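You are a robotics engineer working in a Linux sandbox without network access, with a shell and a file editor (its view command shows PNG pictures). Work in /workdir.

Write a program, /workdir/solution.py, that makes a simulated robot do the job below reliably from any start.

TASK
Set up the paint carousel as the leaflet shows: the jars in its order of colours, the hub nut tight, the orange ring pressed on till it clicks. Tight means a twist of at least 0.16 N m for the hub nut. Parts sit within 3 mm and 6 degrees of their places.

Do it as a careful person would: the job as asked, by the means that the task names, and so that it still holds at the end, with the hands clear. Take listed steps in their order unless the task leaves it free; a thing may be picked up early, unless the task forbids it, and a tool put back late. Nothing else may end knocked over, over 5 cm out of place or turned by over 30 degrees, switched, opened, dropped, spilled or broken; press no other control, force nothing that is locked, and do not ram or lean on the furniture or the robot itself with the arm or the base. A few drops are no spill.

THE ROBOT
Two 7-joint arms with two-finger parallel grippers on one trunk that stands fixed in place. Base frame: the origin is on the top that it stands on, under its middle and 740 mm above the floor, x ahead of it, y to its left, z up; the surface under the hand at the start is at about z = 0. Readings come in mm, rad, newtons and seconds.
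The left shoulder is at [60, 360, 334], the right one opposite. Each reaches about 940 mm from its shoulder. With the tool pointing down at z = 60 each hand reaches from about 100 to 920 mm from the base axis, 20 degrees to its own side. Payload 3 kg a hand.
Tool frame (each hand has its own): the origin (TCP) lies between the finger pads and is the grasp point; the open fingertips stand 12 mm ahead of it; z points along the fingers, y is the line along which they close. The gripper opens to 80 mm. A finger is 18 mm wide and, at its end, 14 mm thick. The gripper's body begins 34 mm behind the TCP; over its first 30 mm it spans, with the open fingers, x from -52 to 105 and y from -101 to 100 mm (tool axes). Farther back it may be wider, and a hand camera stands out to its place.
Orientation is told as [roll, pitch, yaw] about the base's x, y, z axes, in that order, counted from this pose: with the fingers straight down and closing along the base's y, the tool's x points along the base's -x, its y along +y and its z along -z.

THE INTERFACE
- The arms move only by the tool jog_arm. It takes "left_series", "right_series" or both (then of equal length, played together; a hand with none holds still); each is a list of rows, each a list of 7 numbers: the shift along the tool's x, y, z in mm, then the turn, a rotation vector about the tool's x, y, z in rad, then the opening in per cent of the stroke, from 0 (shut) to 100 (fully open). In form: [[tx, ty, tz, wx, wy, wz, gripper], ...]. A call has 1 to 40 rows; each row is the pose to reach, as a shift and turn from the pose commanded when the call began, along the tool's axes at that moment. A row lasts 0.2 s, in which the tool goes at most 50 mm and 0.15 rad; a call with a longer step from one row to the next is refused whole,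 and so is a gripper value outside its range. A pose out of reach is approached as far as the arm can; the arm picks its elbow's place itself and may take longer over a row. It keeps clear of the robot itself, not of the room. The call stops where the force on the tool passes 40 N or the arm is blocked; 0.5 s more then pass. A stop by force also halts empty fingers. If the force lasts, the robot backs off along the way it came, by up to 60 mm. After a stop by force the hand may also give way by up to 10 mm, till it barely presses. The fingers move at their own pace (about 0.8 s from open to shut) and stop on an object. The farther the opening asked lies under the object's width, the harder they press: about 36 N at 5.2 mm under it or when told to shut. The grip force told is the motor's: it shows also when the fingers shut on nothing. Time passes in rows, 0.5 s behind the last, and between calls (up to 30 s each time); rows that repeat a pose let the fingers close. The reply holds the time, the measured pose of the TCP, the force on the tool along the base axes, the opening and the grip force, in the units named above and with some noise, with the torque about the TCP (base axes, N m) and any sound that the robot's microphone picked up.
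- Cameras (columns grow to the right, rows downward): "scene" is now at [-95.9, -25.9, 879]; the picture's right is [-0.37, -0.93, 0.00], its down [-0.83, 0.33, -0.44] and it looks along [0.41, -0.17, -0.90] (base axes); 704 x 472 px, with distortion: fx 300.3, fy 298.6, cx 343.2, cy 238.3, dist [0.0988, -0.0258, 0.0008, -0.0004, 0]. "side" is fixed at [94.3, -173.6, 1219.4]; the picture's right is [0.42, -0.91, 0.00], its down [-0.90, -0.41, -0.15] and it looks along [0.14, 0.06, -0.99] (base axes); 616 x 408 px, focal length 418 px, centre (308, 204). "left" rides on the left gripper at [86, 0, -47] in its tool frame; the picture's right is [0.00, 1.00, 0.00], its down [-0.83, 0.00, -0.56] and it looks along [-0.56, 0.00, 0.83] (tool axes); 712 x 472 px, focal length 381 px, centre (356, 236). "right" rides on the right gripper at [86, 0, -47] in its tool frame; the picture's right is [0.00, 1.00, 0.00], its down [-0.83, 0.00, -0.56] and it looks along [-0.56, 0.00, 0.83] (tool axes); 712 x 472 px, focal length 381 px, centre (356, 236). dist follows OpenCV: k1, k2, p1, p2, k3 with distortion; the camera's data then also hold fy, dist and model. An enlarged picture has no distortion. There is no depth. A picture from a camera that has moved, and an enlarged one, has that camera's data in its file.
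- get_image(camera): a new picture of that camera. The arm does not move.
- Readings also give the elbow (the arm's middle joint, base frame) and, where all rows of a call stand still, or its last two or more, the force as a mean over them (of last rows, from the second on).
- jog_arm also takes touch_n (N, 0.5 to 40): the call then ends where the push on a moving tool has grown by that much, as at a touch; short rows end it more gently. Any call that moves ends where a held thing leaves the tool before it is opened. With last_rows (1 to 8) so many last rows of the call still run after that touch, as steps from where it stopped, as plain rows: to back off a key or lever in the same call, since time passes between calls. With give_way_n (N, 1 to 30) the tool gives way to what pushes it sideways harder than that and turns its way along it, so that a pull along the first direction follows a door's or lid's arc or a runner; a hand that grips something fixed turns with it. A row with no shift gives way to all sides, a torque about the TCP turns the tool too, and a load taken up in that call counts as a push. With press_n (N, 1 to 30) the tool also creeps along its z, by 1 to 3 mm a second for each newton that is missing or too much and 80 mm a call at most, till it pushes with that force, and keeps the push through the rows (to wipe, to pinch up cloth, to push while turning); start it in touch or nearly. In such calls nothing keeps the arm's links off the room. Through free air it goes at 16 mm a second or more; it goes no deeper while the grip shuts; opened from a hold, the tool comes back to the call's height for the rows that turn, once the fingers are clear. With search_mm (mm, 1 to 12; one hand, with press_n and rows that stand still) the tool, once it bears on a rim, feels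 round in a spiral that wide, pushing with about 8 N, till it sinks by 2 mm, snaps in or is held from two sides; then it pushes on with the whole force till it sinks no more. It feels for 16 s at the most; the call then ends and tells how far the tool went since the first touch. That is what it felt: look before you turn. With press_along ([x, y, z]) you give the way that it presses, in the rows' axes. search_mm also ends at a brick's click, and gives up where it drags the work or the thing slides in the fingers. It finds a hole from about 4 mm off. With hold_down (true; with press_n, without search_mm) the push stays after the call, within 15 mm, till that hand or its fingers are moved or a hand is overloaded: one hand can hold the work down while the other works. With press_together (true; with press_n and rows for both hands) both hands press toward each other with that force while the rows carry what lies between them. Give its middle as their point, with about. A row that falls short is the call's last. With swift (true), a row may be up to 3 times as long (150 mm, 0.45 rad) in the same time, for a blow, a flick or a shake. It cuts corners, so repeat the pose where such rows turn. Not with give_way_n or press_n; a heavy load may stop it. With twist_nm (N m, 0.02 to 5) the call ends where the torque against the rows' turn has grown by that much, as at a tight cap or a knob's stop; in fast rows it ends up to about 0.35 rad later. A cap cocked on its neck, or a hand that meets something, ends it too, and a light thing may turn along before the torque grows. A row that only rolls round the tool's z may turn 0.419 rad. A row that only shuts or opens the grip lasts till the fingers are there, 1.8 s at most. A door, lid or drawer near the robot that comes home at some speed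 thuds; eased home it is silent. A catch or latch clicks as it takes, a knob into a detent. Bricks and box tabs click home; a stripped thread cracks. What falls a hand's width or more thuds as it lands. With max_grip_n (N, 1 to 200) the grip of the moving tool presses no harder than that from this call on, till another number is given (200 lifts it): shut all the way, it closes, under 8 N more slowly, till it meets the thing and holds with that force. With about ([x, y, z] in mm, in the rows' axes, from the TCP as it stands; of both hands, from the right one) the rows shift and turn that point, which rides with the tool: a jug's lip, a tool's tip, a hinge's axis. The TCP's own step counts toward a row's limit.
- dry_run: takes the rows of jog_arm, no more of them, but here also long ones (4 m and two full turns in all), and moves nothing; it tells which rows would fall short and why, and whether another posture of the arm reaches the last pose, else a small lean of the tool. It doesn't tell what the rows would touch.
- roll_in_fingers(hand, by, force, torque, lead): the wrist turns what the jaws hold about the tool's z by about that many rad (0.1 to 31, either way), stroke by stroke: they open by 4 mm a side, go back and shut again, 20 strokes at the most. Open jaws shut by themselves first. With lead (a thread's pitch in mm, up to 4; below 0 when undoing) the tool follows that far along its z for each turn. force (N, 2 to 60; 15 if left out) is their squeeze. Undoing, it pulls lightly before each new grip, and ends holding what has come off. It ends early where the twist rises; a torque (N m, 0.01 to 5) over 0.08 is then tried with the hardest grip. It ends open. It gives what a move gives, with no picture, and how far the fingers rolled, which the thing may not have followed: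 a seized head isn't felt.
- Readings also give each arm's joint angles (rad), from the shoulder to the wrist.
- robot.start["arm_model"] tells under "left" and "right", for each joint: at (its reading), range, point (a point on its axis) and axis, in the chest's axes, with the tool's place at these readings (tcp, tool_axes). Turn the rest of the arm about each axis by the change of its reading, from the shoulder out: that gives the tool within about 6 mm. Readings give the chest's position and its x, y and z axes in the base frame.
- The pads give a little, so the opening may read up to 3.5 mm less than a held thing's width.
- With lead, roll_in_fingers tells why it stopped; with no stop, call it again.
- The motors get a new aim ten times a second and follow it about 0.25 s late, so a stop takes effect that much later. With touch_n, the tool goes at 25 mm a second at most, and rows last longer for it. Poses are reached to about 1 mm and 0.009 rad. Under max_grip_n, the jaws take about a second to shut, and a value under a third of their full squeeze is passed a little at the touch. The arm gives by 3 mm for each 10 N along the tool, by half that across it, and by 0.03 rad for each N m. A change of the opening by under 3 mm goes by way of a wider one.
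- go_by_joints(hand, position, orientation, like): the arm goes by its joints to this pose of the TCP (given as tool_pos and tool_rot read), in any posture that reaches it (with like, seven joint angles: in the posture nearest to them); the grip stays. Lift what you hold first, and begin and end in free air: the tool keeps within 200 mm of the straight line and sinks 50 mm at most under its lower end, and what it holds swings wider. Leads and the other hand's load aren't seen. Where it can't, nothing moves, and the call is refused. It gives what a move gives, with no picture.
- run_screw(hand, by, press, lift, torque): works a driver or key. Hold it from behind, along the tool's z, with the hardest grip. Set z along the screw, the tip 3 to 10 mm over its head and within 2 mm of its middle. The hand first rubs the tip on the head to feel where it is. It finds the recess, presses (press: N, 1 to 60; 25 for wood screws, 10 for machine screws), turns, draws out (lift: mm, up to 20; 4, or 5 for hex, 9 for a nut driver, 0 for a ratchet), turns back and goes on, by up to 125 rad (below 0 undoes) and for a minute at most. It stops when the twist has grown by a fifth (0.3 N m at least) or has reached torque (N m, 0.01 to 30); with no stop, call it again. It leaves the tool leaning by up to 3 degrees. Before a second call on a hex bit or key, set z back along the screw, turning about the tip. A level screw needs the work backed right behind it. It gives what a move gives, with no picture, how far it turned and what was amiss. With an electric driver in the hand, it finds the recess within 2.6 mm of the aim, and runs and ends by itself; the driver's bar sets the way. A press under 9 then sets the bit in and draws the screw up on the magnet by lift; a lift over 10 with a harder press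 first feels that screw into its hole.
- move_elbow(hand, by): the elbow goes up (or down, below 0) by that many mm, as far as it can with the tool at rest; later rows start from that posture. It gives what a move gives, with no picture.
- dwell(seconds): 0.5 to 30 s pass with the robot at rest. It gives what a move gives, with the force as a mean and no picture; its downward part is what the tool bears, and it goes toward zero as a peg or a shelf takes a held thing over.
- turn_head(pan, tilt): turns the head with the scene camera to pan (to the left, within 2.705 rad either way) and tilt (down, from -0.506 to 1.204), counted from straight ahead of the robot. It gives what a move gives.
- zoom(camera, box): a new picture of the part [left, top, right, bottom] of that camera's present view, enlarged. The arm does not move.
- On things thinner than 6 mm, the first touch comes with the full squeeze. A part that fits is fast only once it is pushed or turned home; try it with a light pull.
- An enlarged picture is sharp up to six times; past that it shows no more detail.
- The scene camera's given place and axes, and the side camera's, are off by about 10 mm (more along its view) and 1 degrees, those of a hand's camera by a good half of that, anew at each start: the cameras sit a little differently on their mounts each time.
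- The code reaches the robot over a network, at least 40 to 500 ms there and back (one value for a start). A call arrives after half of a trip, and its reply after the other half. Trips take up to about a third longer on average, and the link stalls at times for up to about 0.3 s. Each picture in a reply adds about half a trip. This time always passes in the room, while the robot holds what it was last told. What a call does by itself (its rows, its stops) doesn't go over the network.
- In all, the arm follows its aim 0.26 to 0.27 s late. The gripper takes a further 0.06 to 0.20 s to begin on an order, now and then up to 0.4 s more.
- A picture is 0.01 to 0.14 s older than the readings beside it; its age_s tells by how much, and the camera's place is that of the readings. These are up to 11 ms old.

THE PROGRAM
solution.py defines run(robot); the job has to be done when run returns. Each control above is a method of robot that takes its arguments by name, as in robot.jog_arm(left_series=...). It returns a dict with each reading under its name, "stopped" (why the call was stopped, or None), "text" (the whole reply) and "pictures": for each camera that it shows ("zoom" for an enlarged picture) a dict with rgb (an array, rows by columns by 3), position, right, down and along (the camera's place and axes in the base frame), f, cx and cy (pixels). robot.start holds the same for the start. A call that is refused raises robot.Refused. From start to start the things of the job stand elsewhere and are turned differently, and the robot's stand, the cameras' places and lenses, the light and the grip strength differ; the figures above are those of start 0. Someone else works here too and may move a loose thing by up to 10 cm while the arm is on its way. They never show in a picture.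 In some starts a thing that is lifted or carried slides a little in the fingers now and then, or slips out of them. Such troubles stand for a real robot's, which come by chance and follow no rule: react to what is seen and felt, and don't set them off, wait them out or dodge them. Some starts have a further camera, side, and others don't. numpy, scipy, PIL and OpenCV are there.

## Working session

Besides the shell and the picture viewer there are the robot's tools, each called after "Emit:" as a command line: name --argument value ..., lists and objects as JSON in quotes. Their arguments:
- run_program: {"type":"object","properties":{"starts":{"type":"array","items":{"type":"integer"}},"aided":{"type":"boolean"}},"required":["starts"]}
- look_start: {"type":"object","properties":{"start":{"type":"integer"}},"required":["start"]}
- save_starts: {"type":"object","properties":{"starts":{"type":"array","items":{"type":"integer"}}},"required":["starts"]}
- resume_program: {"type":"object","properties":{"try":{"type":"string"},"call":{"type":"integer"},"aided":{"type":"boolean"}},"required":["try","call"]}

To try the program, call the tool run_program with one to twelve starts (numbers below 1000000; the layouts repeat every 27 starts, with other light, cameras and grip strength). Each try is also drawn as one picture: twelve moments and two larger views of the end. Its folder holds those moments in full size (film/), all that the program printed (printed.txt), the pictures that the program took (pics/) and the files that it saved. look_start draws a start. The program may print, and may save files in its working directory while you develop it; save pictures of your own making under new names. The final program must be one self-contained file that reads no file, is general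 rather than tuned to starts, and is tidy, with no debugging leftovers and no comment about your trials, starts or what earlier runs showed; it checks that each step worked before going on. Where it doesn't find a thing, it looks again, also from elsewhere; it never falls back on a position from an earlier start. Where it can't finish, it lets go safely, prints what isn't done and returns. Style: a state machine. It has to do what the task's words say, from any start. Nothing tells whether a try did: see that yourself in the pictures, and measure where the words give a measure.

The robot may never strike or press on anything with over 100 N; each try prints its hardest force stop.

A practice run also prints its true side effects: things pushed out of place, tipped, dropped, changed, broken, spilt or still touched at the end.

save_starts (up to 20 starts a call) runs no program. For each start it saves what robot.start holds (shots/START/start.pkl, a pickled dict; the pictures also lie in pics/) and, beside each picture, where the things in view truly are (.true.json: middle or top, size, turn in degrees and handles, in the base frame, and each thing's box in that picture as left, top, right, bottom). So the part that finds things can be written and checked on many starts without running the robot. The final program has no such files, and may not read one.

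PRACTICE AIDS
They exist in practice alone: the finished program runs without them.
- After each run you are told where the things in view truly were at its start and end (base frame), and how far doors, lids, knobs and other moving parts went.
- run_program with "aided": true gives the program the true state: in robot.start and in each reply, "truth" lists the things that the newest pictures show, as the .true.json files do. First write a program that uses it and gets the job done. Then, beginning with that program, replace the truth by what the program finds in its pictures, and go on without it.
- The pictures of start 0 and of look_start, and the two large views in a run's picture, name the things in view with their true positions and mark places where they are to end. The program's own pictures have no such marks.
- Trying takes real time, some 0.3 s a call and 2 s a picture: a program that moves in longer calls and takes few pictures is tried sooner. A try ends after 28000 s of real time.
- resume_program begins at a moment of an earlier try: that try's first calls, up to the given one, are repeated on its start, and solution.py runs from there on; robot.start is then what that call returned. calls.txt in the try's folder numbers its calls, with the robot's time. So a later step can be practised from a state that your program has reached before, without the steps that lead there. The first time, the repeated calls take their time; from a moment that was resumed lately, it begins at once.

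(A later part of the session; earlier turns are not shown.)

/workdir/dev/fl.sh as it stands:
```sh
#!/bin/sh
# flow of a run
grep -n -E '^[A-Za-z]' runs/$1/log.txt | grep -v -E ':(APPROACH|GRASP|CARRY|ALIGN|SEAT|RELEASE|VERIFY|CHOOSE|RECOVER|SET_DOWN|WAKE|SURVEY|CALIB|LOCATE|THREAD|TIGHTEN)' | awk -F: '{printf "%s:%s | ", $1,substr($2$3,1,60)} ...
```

Emit:
run_program --starts '[116,110,111,113]' --aided true

```text
start 116: the program ran to its end; ended at 1091 s after 979 calls; force stops 0; side effects: none; picture: runs/036_start116/film.png
truly, at the start (base frame, mm): thrust bearing middle [41.0, -98.0, 6.0], turned 2.0 degrees; turntable middle [283.0, -536.0, 16.0], turned -76.0 degrees; red paint jar middle [427.0, -139.0, 21.0], turned 129.0 degrees; orange paint jar middle [249.0, 298.0, 21.0], turned -59.0 degrees; yellow paint jar middle [35.0, 223.0, 21.0], turned 145.0 degrees; green paint jar middle [455.0, 143.0, 21.0], turned -25.0 degrees; teal paint jar middle [288.0, 47.0, 21.0], turned -116.0 degrees; blue paint jar middle [433.0, -43.0, 21.0], turned -81.0 degrees; purple paint jar middle [31.0, 87.0, 21.0], turned -169.0 degrees; pink paint jar middle [405.0, 74.0, 21.0], turned 20.0 degrees; brown paint jar middle [259.0, 195.0, 21.0], turned 9.0 degrees; black paint jar middle [149.0, 67.0, 21.0], turned 153.0 degrees; grey paint jar middle [369.0, 185.0, 21.0], turned -62.0 degrees; white paint jar middle [219.0, -2.0, 21.0], turned -68.0 degrees; rinse cup middle [134.0, -154.0, 28.0], turned -114.0 degrees; brush scrubber middle [482.0, 321.0, 24.0], turned -159.0 degrees
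truly, at the end (base frame, mm): thrust bearing middle [321.0, -160.0, 51.0], turned 31.0 degrees; turntable middle [320.0, -160.0, 73.0], turned -90.0 degrees; red paint jar middle [520.0, 402.0, 21.0], turned -131.0 degrees; orange paint jar middle [249.0, 298.0, 21.0], turned -59.0 degrees; yellow paint jar middle [441.0, 220.0, 21.0], turned 130.0 degrees; green paint jar middle [455.0, 143.0, 21.0], turned -25.0 degrees; teal paint jar middle [288.0, 47.0, 21.0], turned -116.0 degrees; blue paint jar middle [433.0, -43.0, 21.0], turned -81.0 degrees; purple paint jar middle [31.0, 87.0, 21.0], turned -169.0 degrees; pink paint jar middle [405.0, 74.0, 21.0], turned 20.0 degrees; brown paint jar middle [259.0, 195.0, 21.0], turned 9.0 degrees; black paint jar middle [149.0, 67.0, 21.0], turned 153.0 degrees; grey paint jar middle [540.0, -540.0, 21.0], turned 105.0 degrees; white paint jar middle [219.0, -2.0, 21.0], turned -68.0 degrees; rinse cup middle [580.0, 320.0, 28.0], turned -39.0 degrees; brush scrubber middle [482.0, 321.0, 24.0], turned -159.0 degrees
left: ['nut', 'red', 'orange', 'yellow', 'green', 'teal', 'blue', 'purple', 'pink', 'brown', 'black', 'grey', 'white', 'sponge', 'cup', 'scrubber', 'ring'] {'nut': 12, 'red': 1}

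start 110: the program ran to its end; ended at 1303 s after 819 calls; force stops 0; side effects: none; picture: runs/036_start110/film.png
truly, at the start (base frame, mm): thrust bearing middle [146.0, -18.0, 6.0], turned 55.0 degrees; turntable middle [325.0, -458.0, 16.0], turned -61.0 degrees; red paint jar middle [333.0, 315.0, 21.0], turned -146.0 degrees; orange paint jar middle [511.0, -171.0, 21.0], turned -133.0 degrees; yellow paint jar middle [195.0, -120.0, 21.0], turned -91.0 degrees; green paint jar middle [79.0, 97.0, 21.0], turned -69.0 degrees; teal paint jar middle [361.0, 393.0, 21.0], turned -74.0 degrees; blue paint jar middle [324.0, 165.0, 21.0], turned -126.0 degrees; purple paint jar middle [533.0, 433.0, 21.0], turned -165.0 degrees; pink paint jar middle [142.0, 266.0, 21.0], turned 104.0 degrees; brown paint jar middle [536.0, 165.0, 21.0], turned 162.0 degrees; black paint jar middle [444.0, 331.0, 21.0], turned 99.0 degrees; grey paint jar middle [148.0, 62.0, 21.0], turned -75.0 degrees; white paint jar middle [228.0, 242.0, 21.0], turned 25.0 degrees; rinse cup middle [542.0, 64.0, 28.0], turned 104.0 degrees; brush scrubber middle [393.0, 143.0, 24.0], turned 174.0 degrees
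truly, at the end (base frame, mm): thrust bearing middle [370.0, -9.0, 51.0], turned 82.0 degrees; turntable middle [370.0, -10.0, 73.0], turned -91.0 degrees; red paint jar middle [283.0, -9.0, 83.0], turned -147.0 degrees; orange paint jar middle [293.0, -52.0, 83.0], turned -118.0 degrees; yellow paint jar middle [325.0, -86.0, 83.0], turned -138.0 degrees; green paint jar middle [369.0, -98.0, 83.0], turned -131.0 degrees; teal paint jar middle [413.0, -86.0, 83.0], turned 167.0 degrees; blue paint jar middle [445.0, -54.0, 83.0], turned 174.0 degrees; purple paint jar middle [457.0, -10.0, 83.0], turned 135.0 degrees; pink paint jar middle [446.0, 34.0, 83.0], turned 104.0 degrees; brown paint jar middle [415.0, 66.0, 83.0], turned -167.0 degrees; black paint jar middle [372.0, 79.0, 83.0], turned 129.0 degrees; grey paint jar middle [327.0, 68.0, 83.0], turned 165.0 degrees; white paint jar middle [295.0, 35.0, 83.0], turned -20.0 degrees; rinse cup middle [335.0, -185.0, 33.0], turned -77.0 degrees; brush scrubber middle [336.0, -186.0, 33.0], turned 129.0 degrees
left: [] {'pink': 1, 'green': 1, 'sponge': 1}

start 111: the program ran to its end; ended at 1234 s after 775 calls; force stops 0; side effects: none; picture: runs/036_start111/film.png
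truly, at the start (base frame, mm): thrust bearing middle [145.0, -183.0, 6.0], turned -176.0 degrees; turntable middle [298.0, -465.0, 16.0], turned 29.0 degrees; red paint jar middle [180.0, 31.0, 21.0], turned -65.0 degrees; orange paint jar middle [563.0, 131.0, 21.0], turned 83.0 degrees; yellow paint jar middle [218.0, -234.0, 21.0], turned -95.0 degrees; green paint jar middle [425.0, 182.0, 21.0], turned -97.0 degrees; teal paint jar middle [273.0, 232.0, 21.0], turned -9.0 degrees; blue paint jar middle [491.0, -202.0, 21.0], turned 178.0 degrees; purple paint jar middle [487.0, 179.0, 21.0], turned -141.0 degrees; pink paint jar middle [110.0, 1.0, 21.0], turned -174.0 degrees; brown paint jar middle [374.0, 15.0, 21.0], turned -95.0 degrees; black paint jar middle [326.0, 170.0, 21.0], turned 58.0 degrees; grey paint jar middle [140.0, -63.0, 21.0], turned -146.0 degrees; white paint jar middle [340.0, 282.0, 21.0], turned -172.0 degrees; rinse cup middle [444.0, 95.0, 28.0], turned -104.0 degrees; brush scrubber middle [532.0, -62.0, 24.0], turned -159.0 degrees
truly, at the end (base frame, mm): thrust bearing middle [370.0, -110.0, 51.0], turned -132.0 degrees; turntable middle [370.0, -110.0, 73.0], turned -91.0 degrees; red paint jar middle [282.0, -108.0, 83.0], turned -51.0 degrees; orange paint jar middle [293.0, -153.0, 83.0], turned 37.0 degrees; yellow paint jar middle [325.0, -186.0, 83.0], turned -21.0 degrees; green paint jar middle [368.0, -198.0, 83.0], turned -83.0 degrees; teal paint jar middle [413.0, -187.0, 83.0], turned -84.0 degrees; blue paint jar middle [446.0, -156.0, 83.0], turned 102.0 degrees; purple paint jar middle [459.0, -112.0, 83.0], turned -173.0 degrees; pink paint jar middle [446.0, -68.0, 83.0], turned -145.0 degrees;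 brown paint jar middle [415.0, -35.0, 83.0], turned -51.0 degrees; black paint jar middle [371.0, -22.0, 83.0], turned 118.0 degrees; grey paint jar middle [327.0, -34.0, 83.0], turned 139.0 degrees; white paint jar middle [295.0, -66.0, 83.0], turned 143.0 degrees; rinse cup middle [335.0, -285.0, 33.0], turned 106.0 degrees; brush scrubber middle [334.0, -285.0, 33.0], turned -159.0 degrees
left: [] {'nut': 1}

start 113: the program ran to its end; ended at 1251 s after 784 calls; force stops 0; side effects: none; picture: runs/036_start113/film.png
truly, at the start (base frame, mm): thrust bearing middle [497.0, -296.0, 6.0], turned 179.0 degrees; turntable middle [314.0, -516.0, 16.0], turned 103.0 degrees; red paint jar middle [100.0, 102.0, 21.0], turned 145.0 degrees; orange paint jar middle [393.0, 132.0, 21.0], turned -151.0 degrees; yellow paint jar middle [247.0, -72.0, 21.0], turned -100.0 degrees; green paint jar middle [524.0, -25.0, 21.0], turned 169.0 degrees; teal paint jar middle [256.0, 98.0, 21.0], turned 34.0 degrees; blue paint jar middle [586.0, 182.0, 21.0], turned 36.0 degrees; purple paint jar middle [344.0, 234.0, 21.0], turned 14.0 degrees; pink paint jar middle [270.0, 335.0, 21.0], turned -162.0 degrees; brown paint jar middle [484.0, 244.0, 21.0], turned -110.0 degrees; black paint jar middle [516.0, 178.0, 21.0], turned 109.0 degrees; grey paint jar middle [496.0, -118.0, 21.0], turned 57.0 degrees; white paint jar middle [175.0, 2.0, 21.0], turned 47.0 degrees; rinse cup middle [397.0, 19.0, 28.0], turned -22.0 degrees; brush scrubber middle [200.0, 174.0, 24.0], turned -22.0 degrees
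truly, at the end (base frame, mm): thrust bearing middle [370.0, -110.0, 51.0], turned -136.0 degrees; turntable middle [370.0, -110.0, 73.0], turned -89.0 degrees; red paint jar middle [283.0, -111.0, 83.0], turned 100.0 degrees; orange paint jar middle [295.0, -155.0, 83.0], turned -150.0 degrees; yellow paint jar middle [327.0, -187.0, 83.0], turned -10.0 degrees; green paint jar middle [372.0, -199.0, 83.0], turned 124.0 degrees; teal paint jar middle [415.0, -185.0, 83.0], turned -24.0 degrees; blue paint jar middle [447.0, -152.0, 83.0], turned -68.0 degrees; purple paint jar middle [459.0, -108.0, 83.0], turned -14.0 degrees; pink paint jar middle [446.0, -65.0, 83.0], turned 169.0 degrees; brown paint jar middle [413.0, -33.0, 83.0], turned -123.0 degrees; black paint jar middle [368.0, -22.0, 83.0], turned 140.0 degrees; grey paint jar middle [325.0, -34.0, 83.0], turned 58.0 degrees; white paint jar middle [294.0, -68.0, 83.0], turned 64.0 degrees; rinse cup middle [335.0, -285.0, 33.0], turned -156.0 degrees; brush scrubber middle [336.0, -284.0, 33.0], turned -66.0 degrees
left: [] {'sponge': 1}
```

```bash
cd /workdir; dev/fl.sh 036_start116 2200; for s in 110 111 113; do grep -n -A0 TROUBLE runs/036_start$s/log.txt | cut -c1-200; done
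```

```text
35:P bearing | 68:P nut | 90:nut it is not seen between the fingers | 92:PUT_BACK nut | 97:nut the left arm was stopped | 100:SEARCH nut | 143:P nut | 182:nut the left arm was stopped | 185:SEARCH nut | 206:P red | 217:red it is no longer where it was | 220:SEARCH red | 240:P red | 271:P yellow | 325:P sponge | 358:P cup | 393:P turntable | 431:P nut | 452:MAKE_ROOM nut | 457:P grey | 489:P nut | 511:nut the right arm was stopped | 514:SEARCH nut | 536:P nut | 567:SEARCH nut | 590:P nut | 611:MAKE_ROOM nut | 616:P grey | 648:P nut | 700:MAKE_ROOM nut | 702:nut no arm can get at it | 705:SEARCH nut | 728:P nut | 783:MAKE_ROOM nut | 785:nut no arm can get at it | 788:SEARCH nut | 810:P nut | 864:MAKE_ROOM nut | 866:nut no arm can get at it | 869:SEARCH nut | 894:P nut | 952:MAKE_ROOM nut | 954:nut no arm can get at it | 957:SEARCH nut | 979:P nut | 1031:MAKE_ROOM nut | 1033:nut no arm can get at it | 1036:SEARCH nut | 1058:P nut | 1110:MAKE_ROOM nut | 1112:nut no arm can get at it | 1115:SEARCH nut | 1137:P nut | 1189:MAKE_ROOM nut | 1191:nut no arm can get at it | 1194:SEARCH nut | 1219:P nut | 1273:MAKE_ROOM nut | 1275:nut no arm can get at it | 1278:SEARCH nut | 1303:nut no arm can take it to its place | 1304:FINISH nut | 1306:Not done nut, red, orange, yellow, green, teal, blue, purple | 1307:END calls 970 dry 508 | 

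92:  TROUBLE the fingers met something on their way down
--
547:  TROUBLE the right arm fell short of its aim
--
1063:  TROUBLE it is no longer seen in its place
83:  TROUBLE the fingers did not close on it
799:  TROUBLE the right arm was stopped: stopped in row 5 (right hand): the held thing left the tool; the commanded pose is now the measured one
```

```bash
cd /workdir && sed -n '68,205p' runs/036_start116/log.txt | cut -c1-250 | grep -v 'aside \[\]'
```

```text
PLAN nut real 122
   offers 0.0 aside [('left', 56, 3, 7.2)]
    dry 1 fall short: row 1 (row 1: joint 7 at its end (1 is at the shoulder); short by 307.0 mm and 1.536 rad; another posture of the arm reaches the last pose)
    dry 1 fall short: row 1 (row 1: the arm would meet the other arm; short by 39.0 mm and 0.367 rad; no clear posture reaches the last pose from here; it does with the tool turned by [-0.244, -0.07, 0.0] rad about the base axes)
    65 125.3 jog l 4  [318.9, -158.7, 183.6] [-0.003, -0.003, 2.362] F [0.2, -0.2, -0.9] Mz -0.01 o 62.1 q3 1.056
    66 128.2 go_ l 0  [252.2, -232.7, 184.9] [0.0, 0.0, -2.089] F [-0.5, 0.1, -1.2] Mz 0.0 o 62.1 q3 0.045
    dry 2 fall short: row 1, 2 (row 1: the arm would meet the robot's body; short by 5.0 mm and 0.0 rad; no clear posture reaches the last pose from here; it does with the tool turned by [-0.262, -0.07, 0.0] rad about the base axes)
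    dry 1 fall short: row 1 (row 1: the arm would meet the robot's body; short by 7.0 mm and 0.017 rad; no clear posture reaches the last pose from here; it does with the tool turned by [0.07, 0.244, 0.0] rad about the base axes)
    dry 1 fall short: row 1 (row 1: the arm would meet the other arm; short by 60.0 mm and 0.314 rad; no clear posture reaches the last pose from here; it does with the tool turned by [0.0, 0.262, 0.0] rad about the base axes)
    72 130.1 go_ l 0  [251.9, -233.3, 184.8] [-0.002, 0.0, -1.567] F [-0.1, -1.0, -1.0] Mz -0.01 o 62.1 q3 -0.019
APPROACH nut real 129
    75 131.8 jog l 5  [150.8, -231.9, 79.7] [0.0, 0.003, -1.576] F [0.8, -0.3, -0.7] Mz -0.01 o 56.1 q3 -0.002
    pic 14 left
   recognise nut [ 151.55 -232.57    0.  ] [-0.08  0.3   0.  ] 0.000 q 0.65 n 86 [-0.63  0.18 -0.98] 0.3305826
GRASP nut real 130
    77 134.1 jog l 5 {'touch_n': 4} [152.0, -232.7, 47.7] [-0.002, 0.002, -1.574] F [1.0, 0.5, -0.9] Mz 0.0 o 56.1 q3 0.003
    78 135.7 jog l 5 {'touch_n': 4} [151.4, -232.7, 31.9] [0.005, -0.007, -1.566] F [-0.1, 0.3, 0.8] Mz -0.01 o 56.1 q3 0.0
    79 137.8 jog l 8 {'touch_n': 4} [152.4, -232.6, 18.3] [-0.002, 0.004, -1.566] F [0.0, 0.4, 0.9] Mz -0.03 o 56.1 q3 0.005
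    80 139.2 jog l 2 {'max_grip_n': 25} [151.5, -232.2, 18.5] [0.0, 0.003, -1.573] F [0.7, 0.6, 0.7] Mz 0.02 o 31.2 q3 0.007
    pic 15 left
   held [-0.42  0.   18.5 ] seen [ 2.94 -0.   17.74] (0.13253012048192772, 83)
  TROUBLE it is not seen between the fingers
nut: it is not seen between the fingers
RECOVER nut real 135
PUT_BACK nut real 135
    dry 2 fall short: row 2 (row 2: the arm would meet the other arm; short by 55.0 mm and 0.0 rad; no clear posture reaches the last pose from here; it does with the tool turned by [0.0, 0.262, 0.0] rad about the base axes)
    84 141.6 jog l 7  [252.1, -233.3, 186.1] [-0.002, 0.003, -1.573] F [-0.7, -0.3, 0.1] Mz 0.0 o 0.0 q3 -0.031 heard: thud
    87 143.1 jog l 31  [253.3, -233.0, 185.8] [0.0, 0.005, -1.573] F [0.3, 0.4, -0.1] Mz 0.01 o 0.0 q3 -0.03 stopped in row 1 (left hand): the held thing left the tool; the commanded pose is now the measured one
  TROUBLE the left arm was stopped: stopped in row 1 (left hand): the held thing left the tool; the commanded pose is now the measured one
nut: the left arm was stopped: stopped in row 1 (left hand): the held thing left the tool; the commanded pose is now the measured one
RECOVER nut real 138
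    88 144.5 jog l 1  [252.4, -233.2, 186.1] [0.0, 0.003, -1.573] F [-0.8, 0.1, 0.6] Mz -0.01 o 56.1 q3 -0.028
SEARCH nut real 139
    REFUSED go_by_joints it found no way there; nothing moved
    91 150.7 jog l 15  [186.5, -233.0, 255.0] [0.002, 0.353, 0.0] F [-0.8, -0.1, 0.7] Mz 0.01 o 56.1 q3 1.408
    92 151.9 jog l 1  [186.5, -233.0, 254.9] [0.002, 0.354, 0.0] F [-0.2, -0.6, -0.3] Mz 0.01 o 79.9 q3 1.408
    pic 16 left
    dry 1 fall short: row 1 (row 1: the arm would meet the other arm; short by 31.0 mm and 2.601 rad; no clear posture reaches the last pose from here; it does with the tool turned by [-0.122, -0.489, -0.122] rad about the base axes)
    dry 1 fall short: row 1 (row 1: the arm would meet the other arm; short by 27.0 mm and 2.059 rad; no clear posture reaches the last pose from here; it does with the tool turned by [-0.489, -0.122, -0.122] rad about the base axes)
    dry 1 fall short: row 1 (row 1: the arm would meet the other arm; short by 4.0 mm and 0.227 rad; another posture of the arm reaches the last pose)
    97 159.7 go_ l 0  [202.3, -249.4, 255.0] [-0.004, 0.351, 1.572] F [0.4, 0.3, -0.1] Mz -0.02 o 79.9 q3 0.756
    pic 17 left
   parts {'red': [428.0, -139.0], 'teal': [288.0, 48.0], 'white': [220.0, -2.0], 'sponge': [362.0, -24.0], 'cup': [135.0, -154.0], 'nut': [59.0, -233.0]}
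    dry 1 fall short: row 1 (row 1: the arm would meet the other arm; short by 97.0 mm and 1.641 rad; another posture of the arm reaches the last pose)
    100 167.6 go_ l 0  [87.2, -183.6, 172.7] [0.001, 0.002, -2.098] F [-0.6, 0.6, 0.1] Mz -0.03 o 79.9 q3 0.068
    pic 18 left
    pic 19 left
    dry 1 fall short: row 1 (row 1: the arm would meet the other arm; short by 40.0 mm and 0.768 rad; no clear posture reaches the last pose from here; it does with the tool turned by [-0.262, -0.454, 0.0] rad about the base axes)
    106 169.4 jog l 3  [87.5, -183.6, 184.9] [0.001, 0.002, -2.1] F [-0.4, 0.3, 0.6] Mz 0.0 o 79.9 q3 0.072
    REFUSED go_by_joints it found no way there; nothing moved
    108 172.1 jog l 10  [225.2, -232.2, 198.4] [0.003, -0.304, -3.135] F [-0.2, 0.0, 0.5] Mz -0.01 o 79.9 q3 0.169
    pic 20 left
    pic 21 left
    dry 1 fall short: row 1 (row 1: the arm would meet the robot's body; short by 88.0 mm and 0.716 rad; another posture of the arm reaches the last pose)
    REFUSED go_by_joints it found no way there; nothing moved
    dry 3 fall short: row 3 (row 3: the arm would meet the robot's body; short by 91.0 mm and 0.768 rad; another posture of the arm reaches the last pose)
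    113 174.5 go_ l 0  [412.1, 63.7, 230.1] [0.003, -0.305, -2.54] F [0.3, -0.1, -0.1] Mz 0.02 o 79.9 q3 -0.182
    114 180.4 go_ l 0  [411.7, 63.6, 229.7] [0.004, -0.3, 0.621] F [0.1, 0.4, -0.4] Mz 0.02 o 79.9 q3 0.319
    REFUSED go_by_joints it found no way there; nothing moved
    dry 9 fall short: row 9 (row 9: the arm would meet the robot's body; short by 188.0 mm and 0.349 rad; another posture of the arm reaches the last pose)
    dry 1 fall short: row 1 (row 1: the arm would meet the robot's body; short by 257.0 mm and 0.262 rad; another posture of the arm reaches the last pose)
    REFUSED go_by_joints it found no way there; nothing moved
    dry 3 fall short: row 2, 3 (row 2: the arm would meet the other arm; short by 64.0 mm and 0.052 rad; another posture of the arm reaches the last pose)
    118 181.6 go_ l 0  [411.7, 63.6, 229.8] [0.004, -0.3, 0.621] F [0.1, -0.2, -0.4] Mz -0.03 o 79.9 q3 0.319
    119 184.2 go_ l 0  [412.0, 64.4, 229.2] [0.002, -0.297, 1.143] F [-0.1, -1.2, 0.6] Mz -0.02 o 79.9 q3 1.477
    REFUSED go_by_joints it found no way there; nothing moved
    dry 5 fall short: row 4, 5 (row 4: the arm would meet the other arm; short by 106.0 mm and 0.192 rad; another posture of the arm reaches the last pose)
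    dry 1 fall short: row 1 (row 1: the arm would meet the other arm; short by 308.0 mm and 0.297 rad; no clear posture reaches the last pose from here; it does with the tool turned by [-0.052, -0.244, -0.052] rad about the base axes)
    122 187.9 go_ l 0  [300.7, 779.9, 409.9] [0.0, 0.003, 1.051] F [0.5, 0.0, 0.5] Mz 0.0 o 79.9 q3 1.068
    dry 1 fall short: row 1 (row 1: joint 2, 4 at its end (1 is at the shoulder); short by 450.0 mm and 0.349 rad; another posture of the arm reaches the last pose)
    124 196.2 go_ r 0  [-84.4, -150.5, 198.7] [-0.002, -0.298, -0.522] F [0.0, 0.4, 0.0] Mz 0.01 o 80.1 q3 0.075
    pic 22 right
    pic 23 right
   examine [  59. -233.    9.] -> [  56.9 -232.5    9. ] [ 0. -0. -1.] q 0.77 n 434 [0.94 0.15] | 3.1:0.77 3.1:0.62 0.0:0.41 1.6:0.35
CHOOSE nut real 188
PLAN nut real 188
   offers -0.48 aside [('left', 56, 2, 10.9), ('right', 56, 2, 16.5)]
    127 216.0 go_ r 0  [300.8, -780.0, 409.9] [-0.002, 0.004, -1.052] F [-0.1, 0.3, 0.6] Mz -0.02 o 80.1 q3 1.066
    dry 1 fall short: row 1 (row 1: joint 2, 4 at its end (1 is at the shoulder); short by 762.0 mm and 1.868 rad; no clear posture reaches the last pose from here; it does with the tool turned by [-0.017, -0.227, 0.122] rad about the base 
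    dry 1 fall short: row 1 (row 1: the arm would meet the robot's body; short by 756.0 mm and 2.025 rad; no clear posture reaches the last pose from here; it does with the tool turned by [-0.087, -0.227, 0.122] rad about the base axes)
    dry 1 fall short: row 1 (row 1: joint 2, 4 at its end (1 is at the shoulder); short by 442.0 mm and 0.471 rad; no clear posture reaches the last pose from here; it does with the tool turned by [-0.192, -0.157, 0.087] rad about the base 
    dry 1 fall short: row 1 (row 1: joint 2, 4 at its end (1 is at the shoulder); short by 439.0 mm and 0.611 rad; no clear posture reaches the last pose from here; it does with the tool turned by [-0.227, -0.087, 0.087] rad about the base 
   offers -0.48 aside [('left', 40, 2, 11.0), ('right', 40, 2, 16.3)]
    dry 1 fall short: row 1 (row 1: joint 2, 4 at its end (1 is at the shoulder); short by 758.0 mm and 1.868 rad; another posture of the arm reaches the last pose)
    dry 1 fall short: row 1 (row 1: the arm would meet the robot's body; short by 676.0 mm and 1.763 rad; another posture of the arm reaches the last pose)
    REFUSED go_by_joints it found no way there; nothing moved
    136 229.5 jog l 36  [57.3, -200.0, 185.0] [0.0, -0.476, -1.649] F [0.0, 0.6, 0.0] Mz -0.04 o 79.9 q3 0.569
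APPROACH nut real 207
    139 231.1 jog l 4  [59.8, -203.7, 75.8] [0.004, -0.482, -1.661] F [0.3, 0.0, -0.3] Mz -0.01 o 39.6 q3 -0.209
    pic 24 left
   recognise nut [  56.83 -233.28   18.  ] [-0.11 -0.8   0.  ] 0.000 q 0.60 n 134 None False
GRASP nut real 209
    141 233.4 jog l 5 {'touch_n': 4} [59.6, -216.1, 47.6] [-0.002, -0.478, -1.654] F [-0.2, 0.4, 1.7] Mz 0.0 o 39.6 q3 -0.216
    142 235.0 jog l 5 {'touch_n': 4} [57.9, -225.2, 33.5] [-0.002, -0.478, -1.654] F [-0.4, 0.1, 0.9] Mz -0.02 o 39.6 q3 -0.213
    143 237.2 jog l 8 {'touch_n': 4} [56.4, -230.9, 24.7] [-0.002, -0.482, -1.653] F [0.7, -0.6, -0.5] Mz 0.02 o 39.6 q3 -0.274
    144 238.4 jog l 2 {'max_grip_n': 25} [56.5, -230.9, 24.7] [-0.002, -0.482, -1.653] F [0.7, -0.7, 1.2] Mz -0.02 o 30.3 q3 -0.274
    pic 25 left
   held [1.03 0.   7.02] seen [-1.12 -0.    7.64] (0.6771653543307087, 127)
CARRY nut real 213
    146 240.0 jog l 4  [59.1, -202.5, 76.7] [-0.002, -0.48, -1.653] F [0.1, -0.2, -0.5] Mz 0.04 o 30.3 q3 -0.246
    147 247.3 jog l 39  [436.5, 362.0, 187.4] [-0.028, 0.852, 0.812] F [0.7, 0.3, 0.2] Mz 0.01 o 0.0 q3 0.051 heard: thud stopped in row 34 (left hand): the held thing left the tool; the commanded pose is now the measured one
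  TROUBLE the left arm was stopped: stopped in row 34 (left hand): the held thing left the tool; the commanded pose is now the measured one
nut: the left arm was stopped: stopped in row 34 (left hand): the held thing left the tool; the commanded pose is now the measured one
RECOVER nut real 218
    148 248.5 jog l 1  [436.8, 360.5, 187.7] [-0.04, 0.848, 0.799] F [-0.8, -0.1, 0.4] Mz -0.02 o 39.9 q3 0.052
SEARCH nut real 219
    150 251.0 go_ l 0  [385.4, 308.4, 255.0] [-0.002, 0.351, -1.05] F [-1.0, 0.0, -1.0] Mz -0.02 o 39.9 q3 0.438
    151 252.2 jog l 1  [385.2, 308.5, 254.9] [-0.002, 0.351, -1.049] F [-0.4, -0.3, 0.0] Mz 0.0 o 79.9 q3 0.438
    pic 26 left
    154 255.2 go_ l 0  [380.0, 286.6, 255.4] [0.0, 0.351, 0.522] F [0.2, 0.1, -0.1] Mz 0.02 o 79.9 q3 -0.396
    pic 27 left
   parts {'orange': [249.0, 298.0], 'green': [455.0, 143.0], 'pink': [405.0, 75.0], 'brown': [258.0, 195.0], 'grey': [338.0, 175.0], 'white': [219.0, -2.0], 'scrubber': [482.0, 321.0], 'ring': [363.0, 298.0], 'nut': [374.0, 191.0]}
    157 263.6 go_ l 0  [402.2, 240.3, 172.8] [-0.002, 0.0, -2.093] F [0.0, -0.7, 0.0] Mz 0.01 o 79.9 q3 -0.093
    pic 28 left
    pic 29 left
    162 265.2 jog l 3  [402.7, 240.2, 184.8] [-0.002, 0.0, -2.093] F [-0.4, -0.3, 0.1] Mz 0.03 o 79.9 q3 -0.093
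    163 268.1 go_ l 0  [423.8, 161.5, 173.1] [-0.002, 0.0, 2.616] F [-1.3, -0.4, 0.4] Mz 0.01 o 79.9 q3 -0.047
    pic 30 left
    pic 31 left
    dry 1 fall short: row 1 (row 1: joint 2, 7 at its end (1 is at the shoulder); short by 26.0 mm and 0.576 rad; another posture of the arm reaches the last pose)
    168 269.8 jog l 3  [423.4, 162.9, 184.3] [-0.002, 0.0, 2.62] F [-0.8, -0.5, 0.3] Mz -0.03 o 79.9 q3 -0.049
    169 276.4 go_ l 0  [324.1, 162.1, 172.5] [-0.002, -0.003, 0.522] F [0.0, 0.4, 0.0] Mz -0.01 o 79.9 q3 0.122
    pic 32 left
    pic 33 left
   examine [374. 191.   9.] -> [373.9 188.5   9. ] [ 0.  0. -1.] q 0.73 n 386 [0.78 0.12] | 3.1:0.73 3.1:0.63 0.0:0.45 1.6:0.38
CHOOSE nut real 250
```

```bash
cd /workdir && cat /tmp/t31.py; python3 /tmp/t31.py 0.6 036_start116:14 036_start116:15 036_start116:17 036_start116:25 036_start116:27 036_start116:29; sed -n '431,702p' runs/036_start116/log.txt | cut -c1-200 | grep -v 'aside \[\]' | grep -v 'touch_n' | grep -v '    pic' | grep -v 'dry ' | head -120
```

```text
exec(open('/workdir/dev/lib.py').read())
ims=[];C={}
for a in sys.argv[2:]:
    run,i=a.split(':'); L=C.setdefault(run,None) or load(run); C[run]=L; e=L[int(i)]; im=e['pic']['rgb'].copy(); cv2.putText(im,'%s %s %s'%(a,e['tag'],e['name']),(5,20),0,.6,(255,0,0),2); ims.append(im)
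sheet(ims,3,scale=float(sys.argv[1]))
PLAN nut real 463
MAKE_ROOM nut real 470
   offers -0.48 aside [('left', 56, 6, 12.6), ('right', 56, 6, 9.9)]
PLAN grey real 472
   offers 0.0 aside [('left', 60, 24, 4.0), ('right', 60, 24, 3.7)]
    348 565.5 jog r 4  [321.3, -159.8, 185.1] [0.0, 0.01, 1.307] F [0.3, -0.4, -0.1] Mz 0.0 o 53.5 q3 1.293
    349 568.8 go_ r 0  [337.5, 175.5, 184.8] [0.0, 0.002, -2.878] F [0.2, 0.7, 0.6] Mz -0.02 o 53.5 q3 0.101
APPROACH grey real 480
    352 570.3 jog r 4  [338.0, 175.1, 96.7] [0.0, 0.0, -2.88] F [1.0, 0.4, 0.3] Mz 0.04 o 59.5 q3 0.103
   recognise grey [337.67 174.25   0.  ] [-0.31 -0.86  0.  ] 0.000 q 0.59 n 124 [-0.12 -0.1   0.22] 0.81021506
GRASP grey real 482
    357 578.2 jog r 2 {'max_grip_n': 20} [336.7, 175.4, 34.8] [0.0, 0.0, -2.88] F [-0.1, 0.0, -0.8] Mz -0.01 o 34.7 q3 0.075
   held [ 0.64  0.   34.8 ] seen [-1.22  0.   35.56] (0.4578313253012048, 83)
CARRY grey real 486
    359 580.0 jog r 5  [338.9, 175.9, 95.6] [0.0, 0.0, -2.88] F [-0.2, 0.1, 0.5] Mz -0.02 o 34.7 q3 0.103
    360 587.2 jog r 33  [420.6, -460.3, 97.2] [-0.004, 0.005, 0.525] F [0.0, -0.5, 0.3] Mz 0.0 o 34.7 q3 -0.564
ALIGN grey real 491
   slid 0.49 0.51 0.32 0.65 0.45
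SET_DOWN grey real 492
RELEASE grey real 496
    365 594.4 jog r 1  [421.0, -458.5, 34.6] [0.002, -0.002, 0.524] F [1.6, -0.1, -0.5] Mz 0.01 o 48.2 q3 -0.258
    366 596.2 jog r 6  [421.8, -459.2, 95.5] [0.002, -0.002, 0.524] F [-0.6, 0.5, 0.1] Mz -0.04 o 48.2 q3 -0.6
VERIFY_ASIDE grey real 497
   recognise grey [ 420.72 -458.6     0.  ] [0.72 1.4  0.  ] 0.000 q 0.58 n 124 [-0.45 -0.11  0.23] 1.1712337
CHOOSE grey real 498
PLAN nut real 498
   offers -0.48 aside [('left', 56, 6, 12.6), ('right', 56, 6, 9.9)]
    372 600.4 jog r 5  [420.4, -457.4, 184.3] [0.002, -0.002, 0.524] F [0.9, 0.8, -0.1] Mz 0.0 o 48.2 q3 -0.583
    373 604.6 go_ r 0  [348.5, 201.5, 184.6] [0.0, -0.482, -0.488] F [-0.1, 0.2, 0.2] Mz 0.0 o 48.2 q3 -0.278
APPROACH nut real 505
    376 606.2 jog r 4  [347.8, 202.6, 73.5] [0.0, -0.48, -0.489] F [-0.2, 0.4, 0.7] Mz 0.01 o 55.8 q3 -0.353
   recognise nut [375.37 187.95  18.  ] [ 1.44 -0.5   0.  ] 0.000 q 0.68 n 133 None False
GRASP nut real 506
    381 613.7 jog r 2 {'max_grip_n': 25} [375.5, 187.3, 18.5] [0.0, -0.48, -0.489] F [-0.5, -0.8, 0.3] Mz -0.03 o 31.0 q3 -0.538
   held [0.61 0.   0.25] seen [ 5.24  0.   -5.2 ] (0.6721311475409836, 61)
CARRY nut real 510
    383 615.5 jog r 5  [350.2, 201.8, 73.2] [0.0, -0.48, -0.49] F [-0.2, -0.5, -0.4] Mz -0.01 o 31.0 q3 -0.565
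    384 623.0 jog r 39  [400.7, -511.2, 184.6] [0.014, 0.815, -0.999] F [-2.1, -0.9, 0.0] Mz -0.12 o 0.2 q3 -1.002 heard: thud stopped in row 35 (right hand): the held thing left the tool; the command
  TROUBLE the right arm was stopped: stopped in row 35 (right hand): the held thing left the tool; the commanded pose is now the measured one
nut: the right arm was stopped: stopped in row 35 (right hand): the held thing left the tool; the commanded pose is now the measured one
RECOVER nut real 516
    385 624.2 jog r 1  [401.3, -509.1, 185.0] [0.017, 0.815, -0.993] F [-0.2, -0.5, -0.5] Mz 0.0 o 56.4 q3 -1.0
SEARCH nut real 517
    387 627.4 go_ r 0  [383.3, -439.8, 255.5] [0.004, 0.349, 0.522] F [-0.4, 0.0, 0.0] Mz 0.01 o 56.4 q3 0.361
    388 628.6 jog r 1  [383.3, -439.8, 255.5] [0.004, 0.349, 0.522] F [0.0, -0.9, 0.1] Mz 0.03 o 80.0 q3 0.361
    391 631.6 go_ r 0  [389.5, -417.3, 255.2] [0.002, 0.347, -1.049] F [0.0, 1.5, 0.7] Mz 0.03 o 80.0 q3 -0.4
   recognise nut [ 320.24 -159.99   89.  ] [0. 0. 0.] 0.000 q 0.00 n 0 None False
   parts {'grey': [421.0, -459.0], 'sponge': [459.0, -300.0], 'nut': [458.0, -418.0]}
    394 637.0 go_ r 0  [408.8, -446.5, 173.1] [-0.002, 0.002, 0.527] F [-1.0, 0.4, -0.1] Mz -0.02 o 80.0 q3 -0.017
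    399 638.7 jog r 3  [409.1, -447.2, 185.2] [-0.002, 0.002, 0.525] F [0.7, -0.4, -0.2] Mz 0.0 o 80.0 q3 -0.019
    400 641.6 go_ r 0  [486.8, -468.1, 172.8] [0.0, -0.002, 2.095] F [0.3, -0.4, 0.3] Mz 0.0 o 80.0 q3 -0.059
    405 643.3 jog r 3  [487.4, -468.2, 185.0] [0.0, 0.0, 2.093] F [-0.4, -0.4, 0.3] Mz -0.03 o 80.0 q3 -0.059
    406 648.6 go_ r 0  [429.5, -368.2, 172.1] [0.0, -0.005, -1.044] F [0.6, 0.2, -0.1] Mz 0.01 o 80.0 q3 0.058
   examine [ 458. -418.    9.] -> [ 459.8 -418.6    9. ] [ 0. -0. -1.] q 0.85 n 443 [0.97 0.19] | 3.1:0.85 3.1:0.69 0.0:0.43 1.6:0.39
CHOOSE nut real 546
PLAN nut real 546
   offers -0.48 aside [('right', 56, 2, 12.3)]
    413 661.2 jog r 3  [430.2, -368.3, 185.1] [-0.002, -0.005, -1.044] F [-0.2, 0.0, -0.1] Mz 0.0 o 80.0 q3 0.056
    414 664.5 go_ r 0  [473.1, -393.6, 184.7] [0.002, -0.482, -2.052] F [0.6, -0.4, -0.1] Mz -0.03 o 80.0 q3 1.559
APPROACH nut real 553
    417 666.1 jog r 4  [471.4, -391.6, 73.3] [-0.002, -0.476, -2.052] F [0.0, 0.3, -0.5] Mz 0.0 o 55.9 q3 1.848
   recognise nut [ 459.46 -420.04   18.  ] [-0.34 -1.46  0.  ] 0.000 q 0.57 n 135 None False
GRASP nut real 555
    422 673.6 jog r 2 {'max_grip_n': 25} [459.5, -419.7, 17.5] [0.009, -0.484, -2.053] F [1.0, 0.2, -0.2] Mz 0.01 o 31.1 q3 2.002
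   held [-0.52  0.   -0.29] seen [ 3.46 -0.   -3.57] (0.6296296296296297, 27)
CARRY nut real 559
    424 675.4 jog r 5  [472.2, -393.3, 73.7] [-0.004, -0.475, -2.056] F [0.4, -0.5, -0.8] Mz -0.01 o 31.1 q3 1.85
    425 680.6 jog r 23  [364.9, -545.7, 81.2] [-0.007, 0.929, -1.052] F [-0.1, -0.2, -0.7] Mz 0.01 o 31.1 q3 2.033
ALIGN nut real 564
   slid 0.79 0.89 0.45 0.70 0.78
SET_DOWN nut real 565
RELEASE nut real 570
    430 688.2 jog r 1  [364.9, -546.9, 17.4] [0.016, 0.928, -1.033] F [-0.2, 0.0, 0.2] Mz -0.03 o 46.0 q3 2.084
    431 690.0 jog r 6  [365.6, -547.8, 79.7] [0.014, 0.927, -1.033] F [-0.5, -0.5, 0.3] Mz 0.0 o 46.0 q3 1.963
SEARCH nut real 571
    434 691.9 jog r 5  [364.7, -548.7, 184.6] [0.014, 0.927, -1.035] F [0.2, 0.0, -0.9] Mz 0.0 o 46.0 q3 1.742
    435 695.5 go_ r 0  [344.1, -540.1, 263.2] [-0.004, 0.353, 0.0] F [-0.3, 0.3, 0.0] Mz 0.01 o 46.0 q3 0.335
    436 696.7 jog r 1  [344.1, -540.1, 263.2] [-0.004, 0.353, 0.0] F [-0.3, 0.1, 0.6] Mz 0.01 o 80.2 q3 0.335
    439 699.6 go_ r 0  [360.2, -523.2, 263.4] [-0.001, 0.346, -1.574] F [0.3, 0.2, -0.6] Mz 0.02 o 80.2 q3 -0.311
   recognise nut [ 320.24 -159.99   89.  ] [0. 0. 0.] 0.000 q 0.00 n 0 None False
   parts {'grey': [421.0, -459.0], 'sponge': [459.0, -301.0], 'nut': [359.0, -538.0]}
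    442 706.4 go_ r 0  [330.9, -587.8, 173.1] [0.004, 0.0, 1.051] F [-0.8, 0.5, -0.9] Mz 0.02 o 80.2 q3 -0.049
    447 708.1 jog r 3  [330.2, -587.4, 185.0] [0.004, 0.0, 1.049] F [0.4, 0.0, -0.4] Mz 0.03 o 80.2 q3 -0.051
    448 710.8 go_ r 0  [409.2, -567.0, 172.5] [-0.002, 0.0, 2.62] F [-0.1, 0.9, -1.1] Mz 0.0 o 80.2 q3 -0.082
    453 712.5 jog r 3  [409.2, -567.2, 185.2] [-0.002, -0.002, 2.618] F [0.5, -0.2, -0.5] Mz -0.02 o 80.2 q3 -0.084
    454 719.2 go_ r 0  [359.4, -481.1, 173.1] [-0.002, 0.0, -1.575] F [-0.7, 0.0, 0.4] Mz 0.01 o 80.2 q3 0.037
   examine [ 359. -538.    9.] -> [ 361.6 -541.5   16. ] [-0.47  0.88  0.  ] q 0.75 n 368 [0.95 0.14] | 1.6:0.75 1.6:0.73 1.6:0.64 1.6:0.55
CHOOSE nut real 596
PLAN nut real 596
MAKE_ROOM nut real 598
   offers -0.48 aside [('right', 56, 1, 12.4)]
PLAN grey real 599
   offers 0.0 aside [('right', 60, 24, 3.2)]
    461 728.9 jog r 3  [360.0, -481.5, 185.0] [-0.002, 0.0, -1.572] F [-0.6, 0.1, 0.5] Mz -0.01 o 80.2 q3 0.037
    462 732.3 go_ r 0  [420.4, -458.6, 185.5] [0.002, 0.004, 0.527] F [0.0, -0.4, 0.2] Mz 0.02 o 80.2 q3 -0.042
APPROACH grey real 608
    465 733.9 jog r 4  [421.6, -457.8, 94.5] [-0.004, -0.002, 0.525] F [1.1, -0.5, 0.5] Mz -0.02 o 60.1 q3 -0.045
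   recognise grey [ 420.98 -458.45    0.  ] [0.27 0.1  0.  ] 0.000 q 0.59 n 124 [-0.4  -0.11  0.23] 0.9375501
GRASP grey real 609
    470 741.9 jog r 2 {'max_grip_n': 20} [421.1, -457.3, 34.4] [-0.003, 0.0, 0.525] F [-0.1, -0.3, 0.2] Mz 0.01 o 34.9 q3 -0.023
   held [ 0.68 -0.   34.4 ] seen [ 0.13 -0.   34.05] (0.56, 75)
CARRY grey real 614
    472 743.7 jog r 5  [421.7, -458.7, 96.8] [-0.003, 0.0, 0.525] F [-0.1, -0.6, 0.0] Mz -0.04 o 34.9 q3 -0.056
    473 746.7 jog r 12  [539.7, -541.3, 95.5] [0.0, 0.002, 0.524] F [0.3, -0.3, 0.2] Mz -0.02 o 34.9 q3 -0.054
ALIGN grey real 617
   slid 0.59 0.63 0.31 0.72 0.44
SET_DOWN grey real 618
RELEASE grey real 622
    478 754.2 jog r 1  [541.0, -539.4, 34.3] [0.0, 0.002, 0.524] F [-0.4, -1.0, -0.4] Mz 0.03 o 48.0 q3 -0.038
    479 756.0 jog r 6  [539.7, -539.0, 96.5] [0.0, 0.002, 0.524] F [-0.3, -0.2, -0.3] Mz 0.0 o 48.0 q3 -0.049
VERIFY_ASIDE grey real 623
   recognise grey [ 540.07 -539.51    0.  ] [0.07 0.49 0.  ] 0.000 q 0.60 n 124 [-0.43 -0.11  0.23] 1.0432867
CHOOSE grey real 624
PLAN nut real 624
   offers -0.48 aside [('right', 56, 1, 12.2)]
    485 759.4 jog r 5  [540.3, -540.9, 185.1] [0.0, 0.002, 0.524] F [0.1, 0.1, 0.4] Mz 0.0 o 48.0 q3 -0.059
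    486 762.9 go_ r 0  [343.6, -508.4, 185.1] [0.002, -0.482, -1.079] F [0.0, 0.4, -0.4] Mz -0.01 o 48.0 q3 0.03
   offers -0.48 aside [('right', 40, 1, 12.4)]
    504 766.2 go_ r 0  [343.0, -506.4, 184.9] [0.002, -0.48, -1.079] F [-0.7, -0.1, 0.0] Mz 0.0 o 48.0 q3 0.031
MAKE_ROOM nut real 642
```

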